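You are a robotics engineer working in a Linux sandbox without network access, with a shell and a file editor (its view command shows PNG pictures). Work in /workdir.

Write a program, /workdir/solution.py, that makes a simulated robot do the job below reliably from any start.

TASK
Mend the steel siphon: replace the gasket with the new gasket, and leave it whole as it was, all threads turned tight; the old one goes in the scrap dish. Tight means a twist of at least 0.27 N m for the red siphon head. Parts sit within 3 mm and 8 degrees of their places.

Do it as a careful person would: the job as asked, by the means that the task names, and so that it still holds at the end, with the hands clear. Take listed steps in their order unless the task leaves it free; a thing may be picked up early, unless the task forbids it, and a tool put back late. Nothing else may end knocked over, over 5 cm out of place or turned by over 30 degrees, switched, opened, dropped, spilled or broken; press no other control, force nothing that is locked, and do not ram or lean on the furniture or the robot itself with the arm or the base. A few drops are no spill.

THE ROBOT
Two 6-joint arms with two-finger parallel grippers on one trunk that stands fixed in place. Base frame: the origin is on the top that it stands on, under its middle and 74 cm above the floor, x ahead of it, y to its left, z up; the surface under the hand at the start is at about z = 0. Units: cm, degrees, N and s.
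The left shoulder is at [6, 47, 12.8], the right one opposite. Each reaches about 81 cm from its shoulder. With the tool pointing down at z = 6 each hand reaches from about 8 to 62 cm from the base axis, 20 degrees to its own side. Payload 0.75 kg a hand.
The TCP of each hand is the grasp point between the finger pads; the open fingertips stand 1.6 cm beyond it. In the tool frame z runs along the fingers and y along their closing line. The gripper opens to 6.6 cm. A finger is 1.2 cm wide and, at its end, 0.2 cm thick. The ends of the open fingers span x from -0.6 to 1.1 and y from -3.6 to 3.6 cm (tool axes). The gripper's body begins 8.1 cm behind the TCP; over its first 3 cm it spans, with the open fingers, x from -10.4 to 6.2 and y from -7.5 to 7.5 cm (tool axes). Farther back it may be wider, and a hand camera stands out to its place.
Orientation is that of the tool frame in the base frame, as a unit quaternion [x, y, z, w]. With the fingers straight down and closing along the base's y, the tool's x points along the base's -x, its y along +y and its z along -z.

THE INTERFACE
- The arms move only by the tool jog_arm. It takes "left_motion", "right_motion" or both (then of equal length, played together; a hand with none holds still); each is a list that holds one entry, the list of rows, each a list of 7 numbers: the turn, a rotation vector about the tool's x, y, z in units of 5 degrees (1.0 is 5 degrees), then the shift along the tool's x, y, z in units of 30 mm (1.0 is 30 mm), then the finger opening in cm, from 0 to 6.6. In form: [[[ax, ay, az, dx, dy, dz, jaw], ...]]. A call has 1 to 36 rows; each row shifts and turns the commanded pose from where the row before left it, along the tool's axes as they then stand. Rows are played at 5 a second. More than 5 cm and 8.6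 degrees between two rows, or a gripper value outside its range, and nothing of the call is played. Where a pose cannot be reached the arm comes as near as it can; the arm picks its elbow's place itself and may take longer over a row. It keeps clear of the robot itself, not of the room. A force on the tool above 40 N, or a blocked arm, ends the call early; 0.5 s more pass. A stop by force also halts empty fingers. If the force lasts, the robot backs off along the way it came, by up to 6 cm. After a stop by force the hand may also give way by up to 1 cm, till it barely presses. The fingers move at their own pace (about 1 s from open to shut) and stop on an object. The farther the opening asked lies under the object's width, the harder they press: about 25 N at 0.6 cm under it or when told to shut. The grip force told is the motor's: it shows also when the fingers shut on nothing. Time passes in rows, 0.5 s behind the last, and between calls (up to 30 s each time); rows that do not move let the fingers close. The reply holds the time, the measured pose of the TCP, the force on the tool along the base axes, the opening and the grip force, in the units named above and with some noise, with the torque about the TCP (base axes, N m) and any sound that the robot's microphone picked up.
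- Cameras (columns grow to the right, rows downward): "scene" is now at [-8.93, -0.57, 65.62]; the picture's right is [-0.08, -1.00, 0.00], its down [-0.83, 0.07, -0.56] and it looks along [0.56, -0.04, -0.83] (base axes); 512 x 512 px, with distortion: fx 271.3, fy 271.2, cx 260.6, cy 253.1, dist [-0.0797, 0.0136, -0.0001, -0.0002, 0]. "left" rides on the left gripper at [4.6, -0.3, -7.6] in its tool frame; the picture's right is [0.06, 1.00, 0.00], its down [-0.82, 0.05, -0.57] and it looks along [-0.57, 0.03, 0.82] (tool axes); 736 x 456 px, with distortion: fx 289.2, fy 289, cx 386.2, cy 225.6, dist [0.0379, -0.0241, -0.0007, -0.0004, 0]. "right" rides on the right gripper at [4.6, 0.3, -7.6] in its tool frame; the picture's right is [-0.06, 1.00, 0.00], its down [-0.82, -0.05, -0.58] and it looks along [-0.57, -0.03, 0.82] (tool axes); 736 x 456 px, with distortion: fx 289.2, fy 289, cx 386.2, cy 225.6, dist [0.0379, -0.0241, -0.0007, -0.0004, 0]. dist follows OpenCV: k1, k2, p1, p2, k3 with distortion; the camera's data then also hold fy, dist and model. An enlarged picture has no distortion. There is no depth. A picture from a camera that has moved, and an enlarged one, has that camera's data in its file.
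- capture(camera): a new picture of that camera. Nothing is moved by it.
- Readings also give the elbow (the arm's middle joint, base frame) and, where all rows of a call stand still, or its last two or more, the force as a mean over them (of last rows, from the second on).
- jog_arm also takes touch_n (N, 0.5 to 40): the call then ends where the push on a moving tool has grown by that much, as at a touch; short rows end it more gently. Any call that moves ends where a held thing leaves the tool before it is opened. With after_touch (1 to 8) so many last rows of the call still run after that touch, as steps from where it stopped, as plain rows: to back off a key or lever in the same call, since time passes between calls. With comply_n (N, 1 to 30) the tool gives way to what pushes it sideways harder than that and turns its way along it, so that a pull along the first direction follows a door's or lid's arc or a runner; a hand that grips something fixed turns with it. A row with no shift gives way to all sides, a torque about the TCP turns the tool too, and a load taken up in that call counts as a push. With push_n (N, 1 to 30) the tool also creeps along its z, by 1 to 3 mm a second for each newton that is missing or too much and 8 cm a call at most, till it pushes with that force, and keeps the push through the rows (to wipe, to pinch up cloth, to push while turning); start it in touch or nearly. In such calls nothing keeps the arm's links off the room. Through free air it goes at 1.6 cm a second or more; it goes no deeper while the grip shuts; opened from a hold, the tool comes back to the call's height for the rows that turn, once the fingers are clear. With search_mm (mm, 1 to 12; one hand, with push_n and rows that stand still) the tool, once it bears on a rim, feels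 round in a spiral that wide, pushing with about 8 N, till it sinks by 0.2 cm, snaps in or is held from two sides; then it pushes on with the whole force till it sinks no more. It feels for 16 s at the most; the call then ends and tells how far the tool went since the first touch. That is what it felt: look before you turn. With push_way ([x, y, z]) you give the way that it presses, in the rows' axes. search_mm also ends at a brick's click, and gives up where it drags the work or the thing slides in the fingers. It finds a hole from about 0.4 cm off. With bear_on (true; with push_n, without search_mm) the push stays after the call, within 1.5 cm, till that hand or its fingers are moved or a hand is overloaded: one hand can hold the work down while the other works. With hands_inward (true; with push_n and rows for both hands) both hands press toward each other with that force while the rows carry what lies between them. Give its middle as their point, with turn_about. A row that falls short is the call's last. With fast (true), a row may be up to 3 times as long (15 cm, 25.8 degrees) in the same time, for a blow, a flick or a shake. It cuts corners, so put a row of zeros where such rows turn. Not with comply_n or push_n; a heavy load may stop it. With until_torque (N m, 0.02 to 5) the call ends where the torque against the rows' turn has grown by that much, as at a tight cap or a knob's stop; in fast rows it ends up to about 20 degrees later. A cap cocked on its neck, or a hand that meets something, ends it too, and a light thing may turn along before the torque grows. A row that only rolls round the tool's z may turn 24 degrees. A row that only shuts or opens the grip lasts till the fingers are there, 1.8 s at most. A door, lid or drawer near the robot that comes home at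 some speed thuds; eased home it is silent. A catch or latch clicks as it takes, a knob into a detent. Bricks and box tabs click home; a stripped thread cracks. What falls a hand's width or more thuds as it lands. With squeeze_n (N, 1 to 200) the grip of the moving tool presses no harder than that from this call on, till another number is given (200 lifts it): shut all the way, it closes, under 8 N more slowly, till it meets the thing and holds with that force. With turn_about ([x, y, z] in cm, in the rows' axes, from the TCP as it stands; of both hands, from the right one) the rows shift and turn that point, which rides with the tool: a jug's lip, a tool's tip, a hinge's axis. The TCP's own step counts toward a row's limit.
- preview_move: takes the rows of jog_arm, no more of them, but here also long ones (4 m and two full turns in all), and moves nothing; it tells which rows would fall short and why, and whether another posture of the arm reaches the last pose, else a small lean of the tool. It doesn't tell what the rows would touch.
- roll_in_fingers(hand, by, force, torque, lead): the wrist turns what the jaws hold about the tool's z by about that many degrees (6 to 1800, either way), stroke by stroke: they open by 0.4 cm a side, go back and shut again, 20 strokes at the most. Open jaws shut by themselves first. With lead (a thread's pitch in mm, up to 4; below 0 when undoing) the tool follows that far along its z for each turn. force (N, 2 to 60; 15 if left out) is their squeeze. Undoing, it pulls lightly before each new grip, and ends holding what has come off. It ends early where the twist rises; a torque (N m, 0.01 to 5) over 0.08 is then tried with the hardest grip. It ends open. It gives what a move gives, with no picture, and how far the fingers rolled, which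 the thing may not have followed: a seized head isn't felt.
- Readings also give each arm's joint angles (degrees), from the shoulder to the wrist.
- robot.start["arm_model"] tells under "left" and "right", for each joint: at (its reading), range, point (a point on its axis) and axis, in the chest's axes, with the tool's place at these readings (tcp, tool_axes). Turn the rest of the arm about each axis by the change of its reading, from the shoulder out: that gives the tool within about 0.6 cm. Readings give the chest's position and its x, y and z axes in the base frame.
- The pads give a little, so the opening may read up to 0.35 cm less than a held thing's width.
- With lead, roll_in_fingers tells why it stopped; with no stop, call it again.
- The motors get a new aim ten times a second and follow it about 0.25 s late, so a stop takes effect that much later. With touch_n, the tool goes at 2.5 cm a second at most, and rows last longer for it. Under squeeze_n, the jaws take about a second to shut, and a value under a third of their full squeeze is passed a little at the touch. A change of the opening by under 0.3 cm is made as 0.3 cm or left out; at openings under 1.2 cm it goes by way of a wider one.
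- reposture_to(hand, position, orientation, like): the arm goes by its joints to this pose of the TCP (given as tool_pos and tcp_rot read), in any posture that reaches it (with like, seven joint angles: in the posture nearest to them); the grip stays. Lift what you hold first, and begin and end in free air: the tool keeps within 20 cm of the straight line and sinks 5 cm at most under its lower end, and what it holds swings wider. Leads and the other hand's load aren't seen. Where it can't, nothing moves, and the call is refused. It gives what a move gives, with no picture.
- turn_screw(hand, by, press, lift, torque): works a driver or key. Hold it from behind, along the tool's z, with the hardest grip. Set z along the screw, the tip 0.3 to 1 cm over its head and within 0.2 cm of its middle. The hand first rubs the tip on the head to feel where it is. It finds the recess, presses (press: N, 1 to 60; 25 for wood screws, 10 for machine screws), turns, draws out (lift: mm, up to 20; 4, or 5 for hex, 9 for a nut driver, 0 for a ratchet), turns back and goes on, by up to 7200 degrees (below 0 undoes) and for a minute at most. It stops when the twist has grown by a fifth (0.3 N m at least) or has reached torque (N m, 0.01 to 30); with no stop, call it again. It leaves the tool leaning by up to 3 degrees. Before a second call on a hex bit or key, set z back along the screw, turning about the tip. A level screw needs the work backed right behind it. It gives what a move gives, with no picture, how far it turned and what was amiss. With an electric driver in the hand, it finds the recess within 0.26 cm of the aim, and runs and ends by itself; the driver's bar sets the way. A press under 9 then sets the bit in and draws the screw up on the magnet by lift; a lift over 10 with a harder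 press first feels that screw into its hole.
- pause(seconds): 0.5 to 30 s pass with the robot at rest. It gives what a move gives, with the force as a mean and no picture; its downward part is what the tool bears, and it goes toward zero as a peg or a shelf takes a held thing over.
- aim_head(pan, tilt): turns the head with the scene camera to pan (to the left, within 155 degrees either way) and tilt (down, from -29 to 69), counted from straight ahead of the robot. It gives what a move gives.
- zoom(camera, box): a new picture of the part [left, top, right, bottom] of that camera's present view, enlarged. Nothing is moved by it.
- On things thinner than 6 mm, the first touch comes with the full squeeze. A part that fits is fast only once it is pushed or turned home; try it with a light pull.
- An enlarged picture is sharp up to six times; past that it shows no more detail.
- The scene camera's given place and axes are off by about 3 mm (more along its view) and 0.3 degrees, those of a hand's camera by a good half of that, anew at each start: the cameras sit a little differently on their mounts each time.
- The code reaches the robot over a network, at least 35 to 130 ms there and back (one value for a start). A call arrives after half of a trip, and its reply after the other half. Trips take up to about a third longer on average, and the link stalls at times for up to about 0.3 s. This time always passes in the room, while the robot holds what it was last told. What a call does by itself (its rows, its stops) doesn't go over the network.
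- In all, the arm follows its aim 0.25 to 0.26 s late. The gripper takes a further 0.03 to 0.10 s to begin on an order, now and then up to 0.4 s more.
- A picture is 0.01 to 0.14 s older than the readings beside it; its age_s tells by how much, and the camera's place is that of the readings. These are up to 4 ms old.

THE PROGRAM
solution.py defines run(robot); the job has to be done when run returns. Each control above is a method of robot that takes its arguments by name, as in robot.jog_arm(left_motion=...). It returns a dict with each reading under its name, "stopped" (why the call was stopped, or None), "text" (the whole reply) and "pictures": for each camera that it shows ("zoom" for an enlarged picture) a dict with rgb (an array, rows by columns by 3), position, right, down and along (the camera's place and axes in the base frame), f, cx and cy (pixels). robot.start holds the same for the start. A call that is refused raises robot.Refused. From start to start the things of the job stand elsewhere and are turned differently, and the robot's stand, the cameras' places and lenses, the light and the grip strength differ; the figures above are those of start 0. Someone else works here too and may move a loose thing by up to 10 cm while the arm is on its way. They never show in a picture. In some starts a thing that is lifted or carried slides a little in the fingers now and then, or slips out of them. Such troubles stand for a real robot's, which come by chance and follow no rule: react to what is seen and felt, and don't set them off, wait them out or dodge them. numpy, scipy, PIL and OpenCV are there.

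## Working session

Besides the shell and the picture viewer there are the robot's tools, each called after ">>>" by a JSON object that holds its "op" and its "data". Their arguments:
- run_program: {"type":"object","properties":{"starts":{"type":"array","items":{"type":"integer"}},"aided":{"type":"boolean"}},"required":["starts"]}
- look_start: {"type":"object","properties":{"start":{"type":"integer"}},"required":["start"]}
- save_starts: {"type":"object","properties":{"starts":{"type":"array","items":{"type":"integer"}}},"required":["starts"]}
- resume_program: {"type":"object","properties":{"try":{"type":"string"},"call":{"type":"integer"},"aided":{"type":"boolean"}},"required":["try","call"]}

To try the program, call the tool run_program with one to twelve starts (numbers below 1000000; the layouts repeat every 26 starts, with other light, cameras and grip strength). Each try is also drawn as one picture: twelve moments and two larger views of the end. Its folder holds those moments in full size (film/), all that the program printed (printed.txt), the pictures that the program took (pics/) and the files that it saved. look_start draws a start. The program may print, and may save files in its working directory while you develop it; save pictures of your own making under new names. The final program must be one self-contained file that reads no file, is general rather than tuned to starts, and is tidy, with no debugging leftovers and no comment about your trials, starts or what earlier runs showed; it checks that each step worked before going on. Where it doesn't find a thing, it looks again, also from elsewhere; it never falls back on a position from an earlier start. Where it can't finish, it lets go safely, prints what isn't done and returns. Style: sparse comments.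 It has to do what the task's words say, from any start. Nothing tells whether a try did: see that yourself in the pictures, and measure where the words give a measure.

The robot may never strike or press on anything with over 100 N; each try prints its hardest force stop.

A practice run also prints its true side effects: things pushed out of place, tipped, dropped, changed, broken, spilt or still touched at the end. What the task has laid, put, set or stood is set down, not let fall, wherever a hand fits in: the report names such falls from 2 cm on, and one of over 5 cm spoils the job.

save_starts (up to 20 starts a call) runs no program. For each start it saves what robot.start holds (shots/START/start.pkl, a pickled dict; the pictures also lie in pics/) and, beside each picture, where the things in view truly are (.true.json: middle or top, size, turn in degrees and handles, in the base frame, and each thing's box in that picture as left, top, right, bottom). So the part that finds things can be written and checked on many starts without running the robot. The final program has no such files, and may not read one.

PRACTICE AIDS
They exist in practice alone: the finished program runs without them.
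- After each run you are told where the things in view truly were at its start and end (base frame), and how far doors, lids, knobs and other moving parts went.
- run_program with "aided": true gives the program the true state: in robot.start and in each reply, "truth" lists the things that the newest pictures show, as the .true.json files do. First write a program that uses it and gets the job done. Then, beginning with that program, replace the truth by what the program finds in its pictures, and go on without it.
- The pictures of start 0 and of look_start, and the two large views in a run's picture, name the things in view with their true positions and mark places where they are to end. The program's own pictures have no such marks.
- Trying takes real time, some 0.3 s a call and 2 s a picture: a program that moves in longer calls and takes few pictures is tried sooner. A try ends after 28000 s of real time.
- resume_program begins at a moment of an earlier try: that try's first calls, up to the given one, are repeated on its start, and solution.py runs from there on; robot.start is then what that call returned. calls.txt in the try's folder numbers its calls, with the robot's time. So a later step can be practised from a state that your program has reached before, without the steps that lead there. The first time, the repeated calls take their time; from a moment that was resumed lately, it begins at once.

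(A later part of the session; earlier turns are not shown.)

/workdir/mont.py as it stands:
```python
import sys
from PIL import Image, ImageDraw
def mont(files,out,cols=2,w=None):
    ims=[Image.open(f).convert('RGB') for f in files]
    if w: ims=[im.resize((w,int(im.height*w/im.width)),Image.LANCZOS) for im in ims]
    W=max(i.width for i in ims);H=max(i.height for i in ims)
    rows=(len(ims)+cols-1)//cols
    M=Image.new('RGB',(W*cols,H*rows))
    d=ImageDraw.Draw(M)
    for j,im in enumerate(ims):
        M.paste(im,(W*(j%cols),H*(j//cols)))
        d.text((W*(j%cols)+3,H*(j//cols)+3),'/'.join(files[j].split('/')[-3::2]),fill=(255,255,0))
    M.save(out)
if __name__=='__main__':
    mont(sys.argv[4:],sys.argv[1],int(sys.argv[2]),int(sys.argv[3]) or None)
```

```bash
cd /workdir; ls; ls dev; ls runs | tail -5; ls runs/017_start0 runs/017_start0/pics | tail -40
```

```text
__pycache__
build.sh
dev
last.sh
mont.py
pics
runs
shots
solution.py
start0
base.py
e1.py
e2.py
e3.py
e4.py
geo1.py
harness.py
shapes.py
tools.py
vis.py
013_start8
014_start0
015_start0
016_start0
017_start0
runs/017_start0:
calls.txt
film
film.png
log.pkl
pics
printed.txt
solution.py

runs/017_start0/pics:
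109_right.json
109_right.png
119_zoom.json
119_zoom.png
121_zoom.json
121_zoom.png
123_zoom.json
123_zoom.png
125_zoom.json
125_zoom.png
127_right.json
127_right.png
128_zoom.json
128_zoom.png
129_zoom.json
129_zoom.png
```

```bash
cd /workdir; cat dev/base.py; cat build.sh; cat dev/harness.py 2>/dev/null || cat harness.py
```

```text
import numpy as np
import cv2
from scipy.spatial.transform import Rotation as Rot
from scipy.optimize import least_squares

UP = np.array([0.0, 0.0, 1.0])
STIFFNESS = np.array([0.75, 3.5, 3.0, 0.7, 0.65, 0.4])  # N m per degree


def unit(v):
    v = np.asarray(v, float)
    return v / np.linalg.norm(v)


def rot(axis, deg):
    return Rot.from_rotvec(unit(axis) * np.radians(deg)).as_matrix()


def rotvec(R):
    return Rot.from_matrix(R).as_rotvec()


def tool_rot(azimuth, pitch, roll=0.0):
    """Fingers toward `azimuth`, `pitch` below level; with no roll the camera is underneath."""
    a, p = np.radians([azimuth, pitch])
    d = np.array([np.cos(a), np.sin(a), 0.0])
    z = np.cos(p) * d - np.sin(p) * UP
    x = -np.sin(p) * d - np.cos(p) * UP
    return np.column_stack([x, np.cross(z, x), z]) @ rot([0, 0, 1], roll)


class Chain:
    def __init__(self, model, chest):
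        self.q0 = np.array(model['at'], float)
        self.limits = np.array(model['range'], float)
        self.points = np.array(model['point'], float) + chest
        self.axes = np.array(model['axis'], float)
        self.tcp = np.array(model['tcp'], float) + chest
        self.R = Rot.from_matrix(np.array(model['tool_axes'], float).T).as_matrix()
        self.live = [i for i in range(7) if np.linalg.norm(self.axes[i]) > 0.5]
        self.shoulder = self.points[1]

    def fk(self, q, full=False):
        R, t = np.eye(3), np.zeros(3)
        pts, axs = [], []
        for i in self.live:
            pts.append(R @ self.points[i] + t)
            axs.append(R @ unit(self.axes[i]))
            Ri = rot(self.axes[i], q[i] - self.q0[i])
            t = t + R @ (self.points[i] - Ri @ self.points[i])
            R = R @ Ri
        p = R @ self.tcp + t
        if full:
            return p, R @ self.R, np.array(pts), np.array(axs)
        return p, R @ self.R

    def ik(self, p, R, q):
        q = np.array(q, float)
        for _ in range(60):
            pc, Rc, pts, axs = self.fk(q, True)
            e = np.r_[p - pc, 20 * rotvec(R @ Rc.T)]
            if np.linalg.norm(e) < 0.01:
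                break
            J = np.vstack([np.cross(axs, pc - pts).T, 20 * axs.T])
            dq = np.degrees(np.linalg.solve(J.T @ J + 0.5 * np.eye(6), J.T @ e))
            q[self.live] += dq * min(1.0, 20 / np.abs(dq).max())
            q = np.clip(q, self.limits[:, 0], self.limits[:, 1])
        return q, np.linalg.norm(e)


class Arm:
    """Moves one arm in the poses that its motors read, making up for sag and joint friction."""

    def __init__(self, bot, side):
        self.bot, self.side = bot, side
        s = bot.last
        self.chain = Chain(s['arm_model'][side], np.array(s['chest position'], float))
        self.jaw = 6.6
        self.off = np.zeros(7)
        self.load = np.zeros(7)
        self.cp, self.cR = self.read_p, self.read_R
        self.aim = self.q
        self.lean = np.zeros(7)
        self.trim = np.zeros(7)

    read_p = property(lambda s: np.array(s.bot.last[s.side + '_tool_pos'], float))
    read_R = property(lambda s: Rot.from_quat(s.bot.last[s.side + '_tcp_rot']).as_matrix())
    p = property(lambda s: s.pose(s.q)[0])
    R = property(lambda s: s.pose(s.q)[1])
    joints = property(lambda s: np.array(s.bot.last[s.side + '_joint angles'], float))
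    q = property(lambda s: s.chain.ik(s.read_p, s.read_R, s.joints)[0])
    gap = property(lambda s: s.bot.last[s.side + '_finger_gap'])
    force = property(lambda s: np.array(s.bot.last[s.side + '_ft_force'], float))
    moment = property(lambda s: np.array(s.bot.last[s.side + '_moment'], float))

    def pose(self, q):
        return self.chain.fk(q + self.off)

    def solve(self, p, R, q):
        return self.chain.ik(p, R, q + self.off)[0] - self.off

    def look(self, box=None):
        r = self.bot.call('capture', camera=self.side) if box is None else self.bot.call('zoom', camera=self.side, box=box)
        v = View(r['pictures'][self.side if box is None else 'zoom'])
        v.q = self.q
        p, R = self.chain.fk(v.q)
        v.mount = (v.p - p) @ R, v.R @ R
        return v

    def placed(self, v, off):
        p, R = self.chain.fk(v.q + off)
        return v.moved(p + R @ v.mount[0], v.mount[1] @ R.T)

    def azimuth(self, p):
        d = np.asarray(p)[:2] - self.chain.shoulder[:2]
        return np.degrees(np.arctan2(d[1], d[0]))

    def lead(self, q, way):
        """How far the command has to lie beyond q for joints that move `way`."""
        p, _, pts, axs = self.chain.fk(q, True)
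        mass = 0.75 * pts[4] + 0.25 * p
        sag = np.zeros(7)
        sag[[1, 3]] = 0.0205 * np.cross(mass - pts[1:3], UP)[:, :2].dot(axs[1, :2])
        sag[5] = 0.011 * np.cross(p - pts[4], UP) @ axs[4]
        rub = np.array([0.2, 0.15 + 0.5 * abs(sag[1]), 0, 0.4, 0.2, 0.07, 0.12])
        return sag + rub * way + self.trim + self.load

    def play(self, poses, **kw):
        r = None
        for k in range(0, len(poses), 36):
            rows = []
            for p, R in poses[k:k + 36]:
                turn = np.degrees(rotvec(self.cR.T @ R)) / 5
                rows.append([*map(float, turn), *map(float, self.cR.T @ (p - self.cp) / 3), float(self.jaw)])
                self.cp, self.cR = p, R
            r = self.bot.call('jog_arm', **{self.side + '_motion': [rows]}, **kw)
            if r['stopped']:
                self.cp, self.cR = self.read_p, self.read_R
                self.aim = self.q
                break
        return r

    def follow(self, path, start=None, **kw):
        last = self.aim if start is None else start
        poses = []
        for q in path:
            self.lean = np.clip(self.lean + (q - last) / 0.06, -1, 1)
            poses.append(self.chain.fk(q + self.lead(q, self.lean)))
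            last = q
        self.aim = last
        return self.play(poses, **kw)

    def line(self, p, R=None, speed=12.0, spin=30.0, rest=0, **kw):
        p0, R0 = self.pose(self.aim)
        p = np.asarray(p, float)
        w = rotvec((R0 if R is None else R) @ R0.T)
        n = int(np.ceil(max(np.linalg.norm(p - p0) / speed, np.degrees(np.linalg.norm(w)) / spin, 0.01) * 5 * 1.25))
        u = np.arange(1, n + 1) / n
        q, path = self.aim, []
        for s in u - 0.25 * np.sin(2 * np.pi * u) / (2 * np.pi):
            q = self.solve(p0 + s * (p - p0), Rot.from_rotvec(s * w).as_matrix() @ R0, q)
            path.append(q)
        return self.follow(path + path[-1:] * rest, **kw)

    def grip(self, jaw, **kw):
        self.jaw = jaw
        return self.play([(self.cp, self.cR)] * 2, **kw)

    def press(self, force):
        """Leans on the joints so that the tool pushes with `force` where it stands."""
        p, _, pts, axs = self.chain.fk(self.aim, True)
        self.load[self.chain.live] = np.cross(axs, p - pts) @ np.asarray(force, float) / 100 / STIFFNESS

    def settle(self, tol=0.05, tries=4):
        p, R = self.pose(self.aim)
        for _ in range(tries):
            if np.linalg.norm(p - self.p) < tol and np.degrees(np.linalg.norm(rotvec(R @ self.R.T))) < 8 * tol:
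                break
            e = self.aim - self.q
            self.trim = np.clip(0.9 * self.trim + 0.3 * e * (np.abs(self.lean) > 0.9) * (e * self.lean > 0), -1, 1)
            self.follow([self.aim], start=self.q)

    def reposture(self, p, R, like=None):
        kw = {} if like is None else {'like': [float(v) for v in like]}
        r = self.bot.call('reposture_to', hand=self.side, position=[float(v) for v in p],
                          orientation=[float(v) for v in Rot.from_matrix(R).as_quat()], **kw)
        self.cp, self.cR = np.array(p, float), R
        self.aim = self.q
        self.lean[:] = 0
        return r


class Bot:
    def __init__(self, robot):
        self.robot = robot
        self.last = dict(robot.start)
        self.n = 0
        self.log = []

    def call(self, name, **kw):
        r = getattr(self.robot, name)(**kw)
        self.last.update(r)
        self.n += 1
        self.log.append((self.n, name, kw, {k: v for k, v in r.items() if k != 'pictures'}))
        return r

    def truth(self):
        return {t['name']: t for t in self.last.get('truth', []) if 'centre' in t}

    def dump(self):
        import pickle
        pickle.dump(self.log, open('log.pkl', 'wb'))


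def show(a, tag=''):
    p,R=a.pose(a.aim)
    e = np.degrees(rotvec(a.R @ R.T))
    print(a.bot.n, tag, a.side[0], 'p', np.round(a.p,2), 'err', np.round(a.p - p, 2), np.round(e, 1), 'F', a.force, 'M', a.moment, 'gap', a.gap, a.bot.last['stopped'] or '')
np.set_printoptions(suppress=True,linewidth=200)


def tr(b,*names):
    T=b.truth()
    print('   ', '; '.join(f"{k}: {v['centre']} y{v['yaw']} t{v['tilt']} {v['foot_top_z']}"+('' if names else f" {v['size']}") for k,v in T.items() if not names or any(n in k for n in names)))


def extra(b):
    t=[l for l in b.last['text'].split('\n') if not l.startswith(('left_','right_','chest','head pan','clock','left joints','right joints'))]
    if t: print('    TEXT', t)
cd /workdir/dev; cat $1 > ../solution.py
if [ -n "$2" ]; then echo "RESUME=('$2',$3)" >> ../solution.py; else echo "RESUME=None" >> ../solution.py; fi
cat harness.py >> ../solution.py; python3 -m py_compile ../solution.py


import pickle as _pickle
_run = run


class _Dev:
    def __init__(self, robot):
        self.robot, self.Refused, self.log, self.old = robot, robot.Refused, [], []
        self.start = robot.start
        if RESUME:
            self.start, old = _pickle.load(open(f'/workdir/runs/{RESUME[0]}/log.pkl', 'rb'))
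            self.old = old[:RESUME[1]]

    def __getattr__(self, name):
        def call(**kw):
            n = len(self.log)
            if n < len(self.old):
                assert self.old[n][0] == name, (n, self.old[n][0], name)
                r = self.old[n][2]
                if n == len(self.old) - 1:
                    print('---- live from here')
            else:
                try:
                    r = getattr(self.robot, name)(**kw)
                except self.Refused as e:
                    r = e.args[0]
            self.log.append((name, kw, r))
            if isinstance(r, str):
                raise self.Refused(r)
            return r
        return call


def run(robot):
    d = _Dev(robot)
    try:
        _run(d)
    finally:
        _pickle.dump((d.start, d.log), open('log.pkl', 'wb'))
```

```bash
cd /workdir; cat dev/vis.py dev/shapes.py dev/e3.py dev/tools.py
```

```text
class View:
    """A picture with its camera; rows of R are right, down and along."""

    def __init__(self, pic):
        self.rgb = np.asarray(pic['rgb'])[..., :3]
        self.p = np.array(pic['position'], float)
        self.R = Rot.from_matrix(np.array([pic['right'], pic['down'], pic['along']], float)).as_matrix()
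        self.f = np.array([pic['f'], pic.get('fy', pic['f'])], float)
        self.c = np.array([pic['cx'], pic['cy']], float)
        self.dist = np.array(pic.get('dist', np.zeros(5)), float)
        self.h, self.w = self.rgb.shape[:2]
        self.cache = {}

    def moved(self, p, R):
        v = object.__new__(View)
        v.__dict__.update(self.__dict__, p=p, R=R)
        return v

    def project(self, P):
        c = (np.asarray(P, float) - self.p) @ self.R.T
        z = np.maximum(c[..., 2], 1e-3)
        x, y = c[..., 0] / z, c[..., 1] / z
        k1, k2, p1, p2, k3 = self.dist
        r2 = np.minimum(x * x + y * y, 3.0)
        g = 1 + r2 * (k1 + r2 * (k2 + r2 * k3))
        u = x * g + 2 * p1 * x * y + p2 * (r2 + 2 * x * x)
        v = y * g + p1 * (r2 + 2 * y * y) + 2 * p2 * x * y
        return np.stack([u, v], -1) * self.f + self.c

    def rays(self, uv):
        K = np.array([[self.f[0], 0, self.c[0]], [0, self.f[1], self.c[1]], [0, 0, 1]])
        n = cv2.undistortPoints(np.asarray(uv, float).reshape(-1, 1, 2), K, self.dist).reshape(-1, 2)
        d = np.column_stack([n, np.ones(len(n))]) @ self.R
        return d / np.linalg.norm(d, axis=1, keepdims=True)

    def on_level(self, uv, z):
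        d = self.rays(uv)
        return self.p + d * ((z - self.p[2]) / d[:, 2])[:, None]

    def channel(self, name):
        """A picture in which the named material is bright; its rough contrast is 1."""
        if name not in self.cache:
            im = cv2.GaussianBlur(self.rgb.astype(np.float32), (0, 0), 0.8)
            level = max(float(np.percentile(im.max(2)[::4, ::4], 85)), 40.0)
            self.cache[name] = im @ np.array(TINTS[name], np.float32) / level
        return self.cache[name]

    def sample(self, name, uv):
        uv = np.asarray(uv, np.float32)
        flat = uv.reshape(-1, uv.shape[-2], 2) if uv.ndim > 2 else uv[None]
        out = cv2.remap(self.channel(name), flat[..., 0], flat[..., 1], cv2.INTER_LINEAR, borderMode=cv2.BORDER_REPLICATE)
        return out.reshape(uv.shape[:-1])

    def inside(self, uv, margin=0):
        return np.all((uv >= margin) & (uv <= np.array([self.w, self.h]) - 1 - margin), axis=-1)


TINTS = {'red': (1.5, -1.5, 0), 'blue': (-1.5, 0, 1.5), 'black': (-0.5, -0.5, -0.5), 'light': (0.33, 0.34, 0.33),
         'wood': (2.5, 0, -2.5), 'white': (-1.0, 0, 3.0), 'brass': (0.5, 2.0, -2.5)}


class Lathe:
    """A turned shape: (radius, height, material of the piece that starts there), bottom to top."""

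    def __init__(self, *profile):
        self.rz = np.array([p[:2] for p in profile], float)
        self.stuff = [p[2] for p in profile[:-1]]

    def points(self, s):
        i = s[:, 0].astype(int)
        r, z = (self.rz[i] + s[:, 1:2] * (self.rz[i + 1] - self.rz[i])).T
        return np.column_stack([r * np.cos(s[:, 2]), r * np.sin(s[:, 2]), z])

    def candidates(self, eye, step):
        """Places (piece, fraction, angle) on rims and flanks, each with a neighbour along its line."""
        out, nxt = [], []
        rho, toward = max(np.hypot(*eye[:2]), 1e-6), np.arctan2(eye[1], eye[0])
        for i, ((r0, z0), (r1, z1)) in enumerate(zip(self.rz, self.rz[1:])):
            if r0 > 0:
                a = np.linspace(0, 2 * np.pi, int(np.clip(2 * np.pi * r0 / step, 16, 90)), endpoint=False)
                out.append(np.column_stack([0 * a + i, 0 * a, a]))
                nxt.append(out[-1] + [0, 0, 0.01])
            if abs(z1 - z0) > 1e-6:
                c = (r0 - (r1 - r0) / (z1 - z0) * (z0 - eye[2])) / rho
                if abs(c) < 1:
                    n = int(np.clip(np.hypot(r1 - r0, z1 - z0) / step, 1, 40))
                    t = (np.arange(n) + 0.5) / n
                    for side in (-1, 1):
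                        out.append(np.column_stack([0 * t + i, t, 0 * t + toward + side * np.arccos(c)]))
                        nxt.append(out[-1] + [0, 0.01, 0])
        return np.vstack(out), np.vstack(nxt)

    def cast(self, o, d):
        """Distance to the first hit of each ray, and the piece that it hits."""
        best, piece = np.full(len(d), np.inf), np.zeros(len(d), int)
        with np.errstate(all='ignore'):
            for i, ((r0, z0), (r1, z1)) in enumerate(zip(self.rz, self.rz[1:])):
                if abs(z1 - z0) < 1e-6:
                    t = (z0 - o[2]) / d[:, 2]
                    r = np.hypot(o[0] + t * d[:, 0], o[1] + t * d[:, 1])
                    hits = [np.where((r - r0) * (r - r1) <= 0, t, np.inf)]
                else:
                    k = (r1 - r0) / (z1 - z0)
                    ro = r0 + k * (o[2] - z0)
                    a = d[:, 0] ** 2 + d[:, 1] ** 2 - (k * d[:, 2]) ** 2
                    b = d[:, :2] @ o[:2] - k * ro * d[:, 2]
                    root = np.sqrt(b * b - a * (o[:2] @ o[:2] - ro * ro))
                    hits = []
                    for t in ((-b - root) / a, (-b + root) / a):
                        z = o[2] + t * d[:, 2]
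                        hits.append(np.where((z - z0) * (z - z1) <= 0, t, np.inf))
                for t in hits:
                    nearer = (t > 0) & (t < best)
                    best[nearer], piece[nearer] = t[nearer], i
        return best, piece


def stuff_at(view, bodies, uv):
    d = view.rays(uv)
    best, stuff = np.full(len(d), np.inf), np.full(len(d), '', object)
    for shape, p, R in bodies:
        t, piece = shape.cast((view.p - p) @ R, d @ R)
        nearer = t < best
        best[nearer] = t[nearer]
        stuff[nearer] = np.array(shape.stuff, object)[piece[nearer]]
    return stuff, best


RANK = ['red', 'blue', 'black', 'brass', 'wood', 'white']


def outline(view, bodies):
    """The visible borders between materials: body, place on it, normal in the picture, material behind it."""
    found = []
    for k, (shape, p, R) in enumerate(bodies):
        eye = (view.p - p) @ R
        mid = np.array([0, 0, shape.rz[:, 1].mean()])
        s, s2 = shape.candidates(eye, 7 * np.linalg.norm(eye - mid) / view.f[0])
        P = shape.points(s) @ R.T + p
        uv = view.project(P)
        keep = view.inside(uv, 3) & ((P - view.p) @ view.R[2] > 1)
        if not keep.any():
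            continue
        s, P, uv = s[keep], P[keep], uv[keep]
        n = (view.project(shape.points(s2[keep]) @ R.T + p) - uv)[:, ::-1] * [1, -1]
        n /= np.linalg.norm(n, axis=1, keepdims=True) + 1e-12
        (a, ta), (b, tb) = stuff_at(view, bodies, uv - 0.25 * n), stuff_at(view, bodies, uv + 0.25 * n)
        far = np.linalg.norm(P - view.p, axis=1)
        for i in np.nonzero((a != b) & (np.minimum(ta, tb) > far - 0.6))[0]:
            for name in RANK:
                if name in (a[i], b[i]):
                    found.append((k, s[i], uv[i], n[i] if a[i] == name else -n[i], name))
                    break
    return found


def find_edges(view, bodies, reach):
    """For each border, where the picture shows it within `reach` pixels."""
    found = outline(view, bodies)
    if not found:
        return None
    k, s, uv, n, name = (np.array(c) for c in zip(*found))
    t = np.arange(-reach - 2, reach + 2.01, 0.5)
    lines = uv[:, None] + t[None, :, None] * n[:, None]
    along = n[:, None, ::-1] * [1, -1]
    level = np.zeros(lines.shape[:2])
    for m in set(name):
        sel = name == m
        level[sel] = sum(view.sample(m, lines[sel] + j * along[sel]) for j in (-1.5, 0, 1.5)) / 3
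    drop = level[:, :-4] - level[:, 4:]
    t = t[2:-2]
    peak = (drop[:, 1:-1] >= drop[:, :-2]) & (drop[:, 1:-1] >= drop[:, 2:])
    j = 1 + np.argmax(np.where(peak, np.minimum(drop[:, 1:-1], 0.3), 0) * np.exp(-0.5 * (t[1:-1] / reach) ** 2), axis=1)
    i = np.arange(len(j))
    lo, top, hi = drop[i, j - 1], drop[i, j], drop[i, j + 1]
    at = uv + n * (t[j] + 0.25 * np.clip((lo - hi) / np.minimum(lo - 2 * top + hi, -1e-6), -1, 1))[:, None]
    behind = view.sample('light', at + 2.5 * n)
    hidden = (behind < 0.25) & (name != 'black')
    good = (top > 0.06) & peak[i, j - 1] & view.inside(at, 2) & ~hidden
    return dict(body=k[good], s=s[good], at=at[good], n=n[good], name=name[good], wanted=int((~hidden).sum()))


def edge_error(view, bodies, e):
    P = np.zeros((len(e['s']), 3))
    for k, (shape, p, R) in enumerate(bodies):
        sel = e['body'] == k
        P[sel] = shape.points(e['s'][sel]) @ R.T + p
    return ((view.project(P) - e['at']) * e['n']).sum(1)


def fit(model, spread, reaches, x=None):
    """Fits x so that the outlines of model(x) = [(view, bodies), ...] lie on the pictures' edges.

    `spread` is how far each number is expected to lie from zero. Gives x and the share of outline that agrees.
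    """
    spread = np.asarray(spread, float)
    x = np.zeros(len(spread)) if x is None else np.array(x, float)
    for reach in reaches:
        edges = [find_edges(v, bodies, reach) for v, bodies in model(x)]
        if not any(e and len(e['s']) for e in edges):
            return x, 0.0

        def error(x):
            return np.concatenate([edge_error(v, bodies, e) for (v, bodies), e in zip(model(x), edges) if e])

        scale = max(0.5, reach / 6)
        for _ in range(5):
            r = error(x)
            J = np.column_stack([(error(x + d) - r) / 1e-3 for d in 1e-3 * np.diag(spread)])
            w = 0.3 / (scale ** 2 + r ** 2)
            x = x - spread * np.linalg.solve(J.T @ (w[:, None] * J) + np.eye(len(x)), J.T @ (w * r) + x / spread)
    return x, float((np.abs(error(x)) < 1.2).sum() / max(1, sum(e['wanted'] for e in edges if e)))


def turned(w):
    return Rot.from_rotvec(np.radians(w)).as_matrix()


def shifted(view, x):
    """The view from a camera that is shifted by x[:3] and turned by x[3:] about the base's axes."""
    return view.moved(view.p + x[:3], view.R @ turned(x[3:6]).T)


HEAD = Lathe((2.1, 0, 'under'), (2.6, 0, 'red'), (2.6, 3.0, 'red'), (1.8, 4.4, 'red'), (1.8, 7.0, 'red'), (1.4, 7.4, 'red'), (0, 7.4))
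BOTTLE = Lathe((0, 0, 'black'), (5.5, 0, 'black'), (5.5, 1.33, 'black'), (5.22, 1.5, 'steel'), (5.22, 4.4, 'blue'),
               (5.22, 10.4, 'steel'), (5.22, 12.5, 'steel'), (4.6, 14, 'steel'), (2.7, 16.2, 'steel'), (1.8, 16.8, 'steel'),
               (1.8, 17.3, 'steel'), (0, 17.3))
GASKET = Lathe((0, 0, 'red'), (1.08, 0, 'red'), (1.08, 0.7, 'red'), (1.85, 0.7, 'red'), (1.85, 1.6, 'red'), (0, 1.6))
I3 = np.eye(3)

def calib(A, bodies, box=None):
    v=A.look()
    live=A.chain.live
    def off(x):
        o=A.off.copy(); o[live]+=x; return o
    x,q=fit(lambda x:[(A.placed(v,off(x)),bodies)],[.5,.7,.7,2,2,3],[30,20,12,8,5,3])
    A.off=off(x); print('calib',A.side,np.round(A.off,2),round(q,2))

def run(robot):
    b=Bot(robot); L=Arm(b,'left'); Rr=Arm(b,'right')
    T=b.truth()
    B=np.array(T['steel siphon bottle']['centre'])*[1,1,0]; G=np.array(T['new gasket']['centre'])*[1,1,0]
    bodies=[(HEAD,B+[0,0,17.27],I3),(BOTTLE,B,I3),(GASKET,G,I3)]
    az=Rr.azimuth(B); d=np.array([np.cos(np.radians(az)),np.sin(np.radians(az)),0])
    Rr.reposture(B-d*16+[0,0,24],tool_rot(az,35)); calib(Rr,bodies)
    def Rj(j): return rot(UP,j)@tool_rot(0,90)
    L.reposture(B+[0,3,31],Rj(0)); L.line(B+[0,0,28],Rj(0)); calib(L,bodies)
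    L.line(B+[0,0,28],Rj(-90)); calib(L,bodies)
    z=22.2
    def st(j):
        T=b.truth(); h,o=T['red siphon head'],T['steel siphon bottle']
        print(b.n,j,'Mz',L.moment[2],'Fz',L.force[2],'z',round(L.p[2],2),'gap',L.gap,'head',h['yaw'],h['foot_top_z'],h['tilt'],'bottle',o['centre'],o['yaw'],o['tilt']); extra(b)
    for k in range(6):
        L.line(B+[0,0,z],Rj(-90)); L.settle(0.1)
        L.grip(0)
        L.press([0,0,-14 if k==0 else -10]); L.line(B+[0,0,z],rest=1)
        for j in (0,90 if k<5 else 120-15):
            L.line(B+[0,0,z],Rj(j),spin=30); z=L.p[2]
        L.press([0,0,0]); L.line(B+[0,0,z])
        L.grip(6.6); L.line(B+[0,0,28.5]); L.line(B+[0,0,28.5],Rj(0));L.line(B+[0,0,28.5],Rj(-90)); Rr.look()
        z=b.truth()['red siphon head']['foot_top_z'][0]+5
    B=np.array(b.truth()['steel siphon bottle']['centre'])*[1,1,0]
    print('MARK',b.n); st('off')
    L.line(B+[0,0,21],Rj(-90)); L.settle(0.1); L.grip(0)
    L.press([0,0,4])
    for j in (-90,-75,-60,-45,-30,0,45,90):
        L.line(B+[0,0,21.3],Rj(j),speed=3); st(j)
        if b.truth()['red siphon head']['foot_top_z'][0]>18.45: break
    L.press([0,0,0])
    for zz in (22.5,25,27,29):
        L.line(B+[0,0,zz],speed=3); st('up'); Rr.look([310,100,470,260])
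        if b.truth()['steel siphon bottle']['foot_top_z'][0]>0.5: return
    L.line(B+[-8,16,28]); tr(b)
    print('MARK',b.n)
    Rr.look(); Rr.look([340,110,440,200])
    b.call('zoom',camera='scene',box=[180,200,280,300]); tr(b)
import json,pickle,glob,sys
exec(open('/workdir/dev/base.py').read()); exec(open('/workdir/dev/vis.py').read())
from PIL import Image
np.set_printoptions(precision=3,suppress=True,linewidth=200)
def load(f):
    f=f.rsplit('.',1)[0] if f.endswith(('.png','.json')) else f
    d=json.load(open(f+'.json')); d['rgb']=np.array(Image.open(f+'.png').convert('RGB')); return View(d)
def circ(c,r,n=90):
    a=np.linspace(0,2*np.pi,n,endpoint=False); return np.asarray(c)+r*np.column_stack([np.cos(a),np.sin(a),0*a])
def overlay(v,pts,out,s=2,box=None,col=(0,255,0)):
    im=cv2.resize(v.rgb,None,fx=s,fy=s,interpolation=cv2.INTER_CUBIC)
    for P in pts:
        uv=v.project(P) if P.shape[-1]==3 else P
        for u in (uv+0.5)*s-0.5:
            if 0<=u[0]<im.shape[1]-1 and 0<=u[1]<im.shape[0]-1: im[int(round(u[1])),int(round(u[0]))]=col
    if box: im=im[box[1]*s:box[3]*s,box[0]*s:box[2]*s]
    if out: Image.fromarray(im).save(out)
    return im
def plot(panels,out,cols=3,W=420,H=260):
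    rows=(len(panels)+cols-1)//cols
    M=np.full((rows*H,cols*W,3),255,np.uint8)
    C=[(200,0,0),(0,130,0),(0,0,220),(200,120,0),(150,0,150),(0,150,150),(0,0,0),(120,120,120)]
    for k,(title,series) in enumerate(panels):
        x0,y0=(k%cols)*W,(k//cols)*H
        X=np.concatenate([s[0] for s in series]);Y=np.concatenate([s[1] for s in series])
        xa,xb,ya,yb=X.min(),X.max()+1e-9,Y.min(),Y.max()+1e-9
        f=lambda x,y:(int(x0+45+(x-xa)/(xb-xa)*(W-55)),int(y0+H-20-(y-ya)/(yb-ya)*(H-40)))
        if ya<0<yb: cv2.line(M,f(xa,0),f(xb,0),(200,200,200))
        for j,s in enumerate(series):
            P=[f(x,y) for x,y in zip(s[0],s[1])]
            if len(s)<3:
                for a,b in zip(P,P[1:]): cv2.line(M,a,b,C[j%8])
            for a in P: cv2.circle(M,a,2,C[j%8],-1)
        for t,pos in [(title,(x0+50,y0+12)),(f'{yb:.2f}',(x0,y0+25)),(f'{ya:.2f}',(x0,y0+H-20)),(f'{xa:.2f}',(x0+45,y0+H-5)),(f'{xb:.2f}',(x0+W-50,y0+H-5))]:
            cv2.putText(M,t,pos,0,0.4,(0,0,0))
    Image.fromarray(M).save(out)
def draw(v,bodies,s=2,reach=None,box=None):
    o=outline(v,bodies)
    im=cv2.resize(v.rgb,None,fx=s,fy=s,interpolation=cv2.INTER_CUBIC)
    for f in o:
        u=(f[2]+0.5)*s-0.5; cv2.circle(im,(int(round(u[0])),int(round(u[1]))),1,(0,255,0),-1)
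    if reach:
        e=find_edges(v,bodies,reach)
        for u in (e['at']+0.5)*s-0.5: cv2.circle(im,(int(round(u[0])),int(round(u[1]))),1,(255,0,255),-1)
    if box: im=im[int(box[1]*s):int(box[3]*s),int(box[0]*s):int(box[2]*s)]
    return im
def grid(ims,out,cols=2):
    W=max(i.shape[1] for i in ims);H=max(i.shape[0] for i in ims)
    M=np.zeros((H*((len(ims)+cols-1)//cols),W*cols,3),np.uint8)
    for j,i in enumerate(ims): M[H*(j//cols):H*(j//cols)+i.shape[0],W*(j%cols):W*(j%cols)+i.shape[1]]=i
    Image.fromarray(M).save(out)
I3=np.eye(3)
```

```bash
cd /workdir; python3 mont.py /tmp/m.png 2 700 runs/017_start0/pics/127_right.png runs/017_start0/pics/128_zoom.png runs/017_start0/pics/129_zoom.png runs/017_start0/pics/125_zoom.png; tail -5 runs/017_start0/printed.txt | cut -c1-1200; cat runs/017_start0/pics/128_zoom.json
```

```text
96 up Mz 0.03 Fz -8.6 z 26.75 gap 5.13 head -58.0 [23.9, 31.5] 0 bottle [25.2, 4.7, 9.3] -66.0 0
98 up Mz -0.03 Fz -9.8 z 28.68 gap 5.13 head -58.0 [25.8, 33.5] 0 bottle [25.2, 4.7, 9.3] -66.0 0
    new gasket: [18.1, 18.8, 0.8] y129.0 t0 [0.0, 1.6] [3.7, 3.7, 1.6]; white dip tube: [25.2, 4.7, 12.8] y-67.0 t0 [4.4, 21.1] [3.6, 3.6, 16.7]; brass valve: [25.2, 4.7, 21.9] y-66.0 t0 [20.3, 23.5] [2.1, 2.1, 3.2]; valve spring: [25.2, 4.7, 22.7] y-66.0 t0 [21.6, 23.8] [1.5, 1.5, 2.2]; red siphon head: [17.5, 20.1, 29.1] y-58.0 t0 [25.3, 33.0] [13.0, 5.2, 7.6]; gasket: [25.2, 4.7, 18.6] y-66.0 t0 [17.8, 19.4] [3.7, 3.7, 1.6]; steel siphon bottle: [25.2, 4.7, 9.3] y-66.0 t0 [0.0, 18.5] [11.0, 11.0, 18.5]; scrap dish: [19.2, -22.6, 1.3] y-63.0 t0 [0.0, 2.5] [13.0, 10.0, 2.5]; tube stand: [30.6, 25.0, 3.8] y-90.0 t0 [0.0, 7.5] [9.0, 9.0, 7.5]; leaflet: [52.9, 38.8, 13.3] y-93.0 t0 [0.0, 26.5] [42.0, 19.3, 26.5]
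MARK 100
    new gasket: [18.1, 18.8, 0.8] y129.0 t0 [0.0, 1.6] [3.7, 3.7, 1.6]; white dip tube: [25.2, 4.7, 12.8] y-67.0 t0 [4.4, 21.1] [3.6, 3.6, 16.7]; brass valve: [25.2, 4.7, 21.9] y-66.0 t0 [20.3, 23.5] [2.1, 2.1, 3.2]; valve spring: [25.2, 4.7, 22.7] y-66.0 t0 [21.6, 23.8] [1.5, 1.5, 2.2]; red siphon head: [17.5, 20.2, 29.1] y-58.0 t0 [25.3, 32.9] [13.0, 5.2, 7.6]; gasket: [25.2, 4.7, 18.6] y-66.0 t0 [17.8, 19.4] [3.7, 3.7, 1.6]; steel siphon bottle: [25.2, 4.7, 9.3] y-66.0 t0 [0.0, 18.5] [11.0, 11.0, 18.5]; scrap dish: [19.2, -22.6, 1.3] y-63.0 t0 [0.0, 2.5] [13.0, 10.0, 2.5]; tube stand: [30.6, 25.0, 3.8] y-90.0 t0 [0.0, 7.5] [9.0, 9.0, 7.5]; leaflet: [52.9, 38.8, 13.3] y-93.0 t0 [0.0, 26.5] [42.0, 19.3, 26.5]
{"position": [16.55, -18.34, 23.91], "right": [-0.9219, 0.3849, 0.0451], "down": [0.0482, -0.0018, 0.9989], "along": [0.3845, 0.9229, -0.017], "f": 1469.0, "cx": 348.6, "cy": 584.1, "age_s": 0.019}
```

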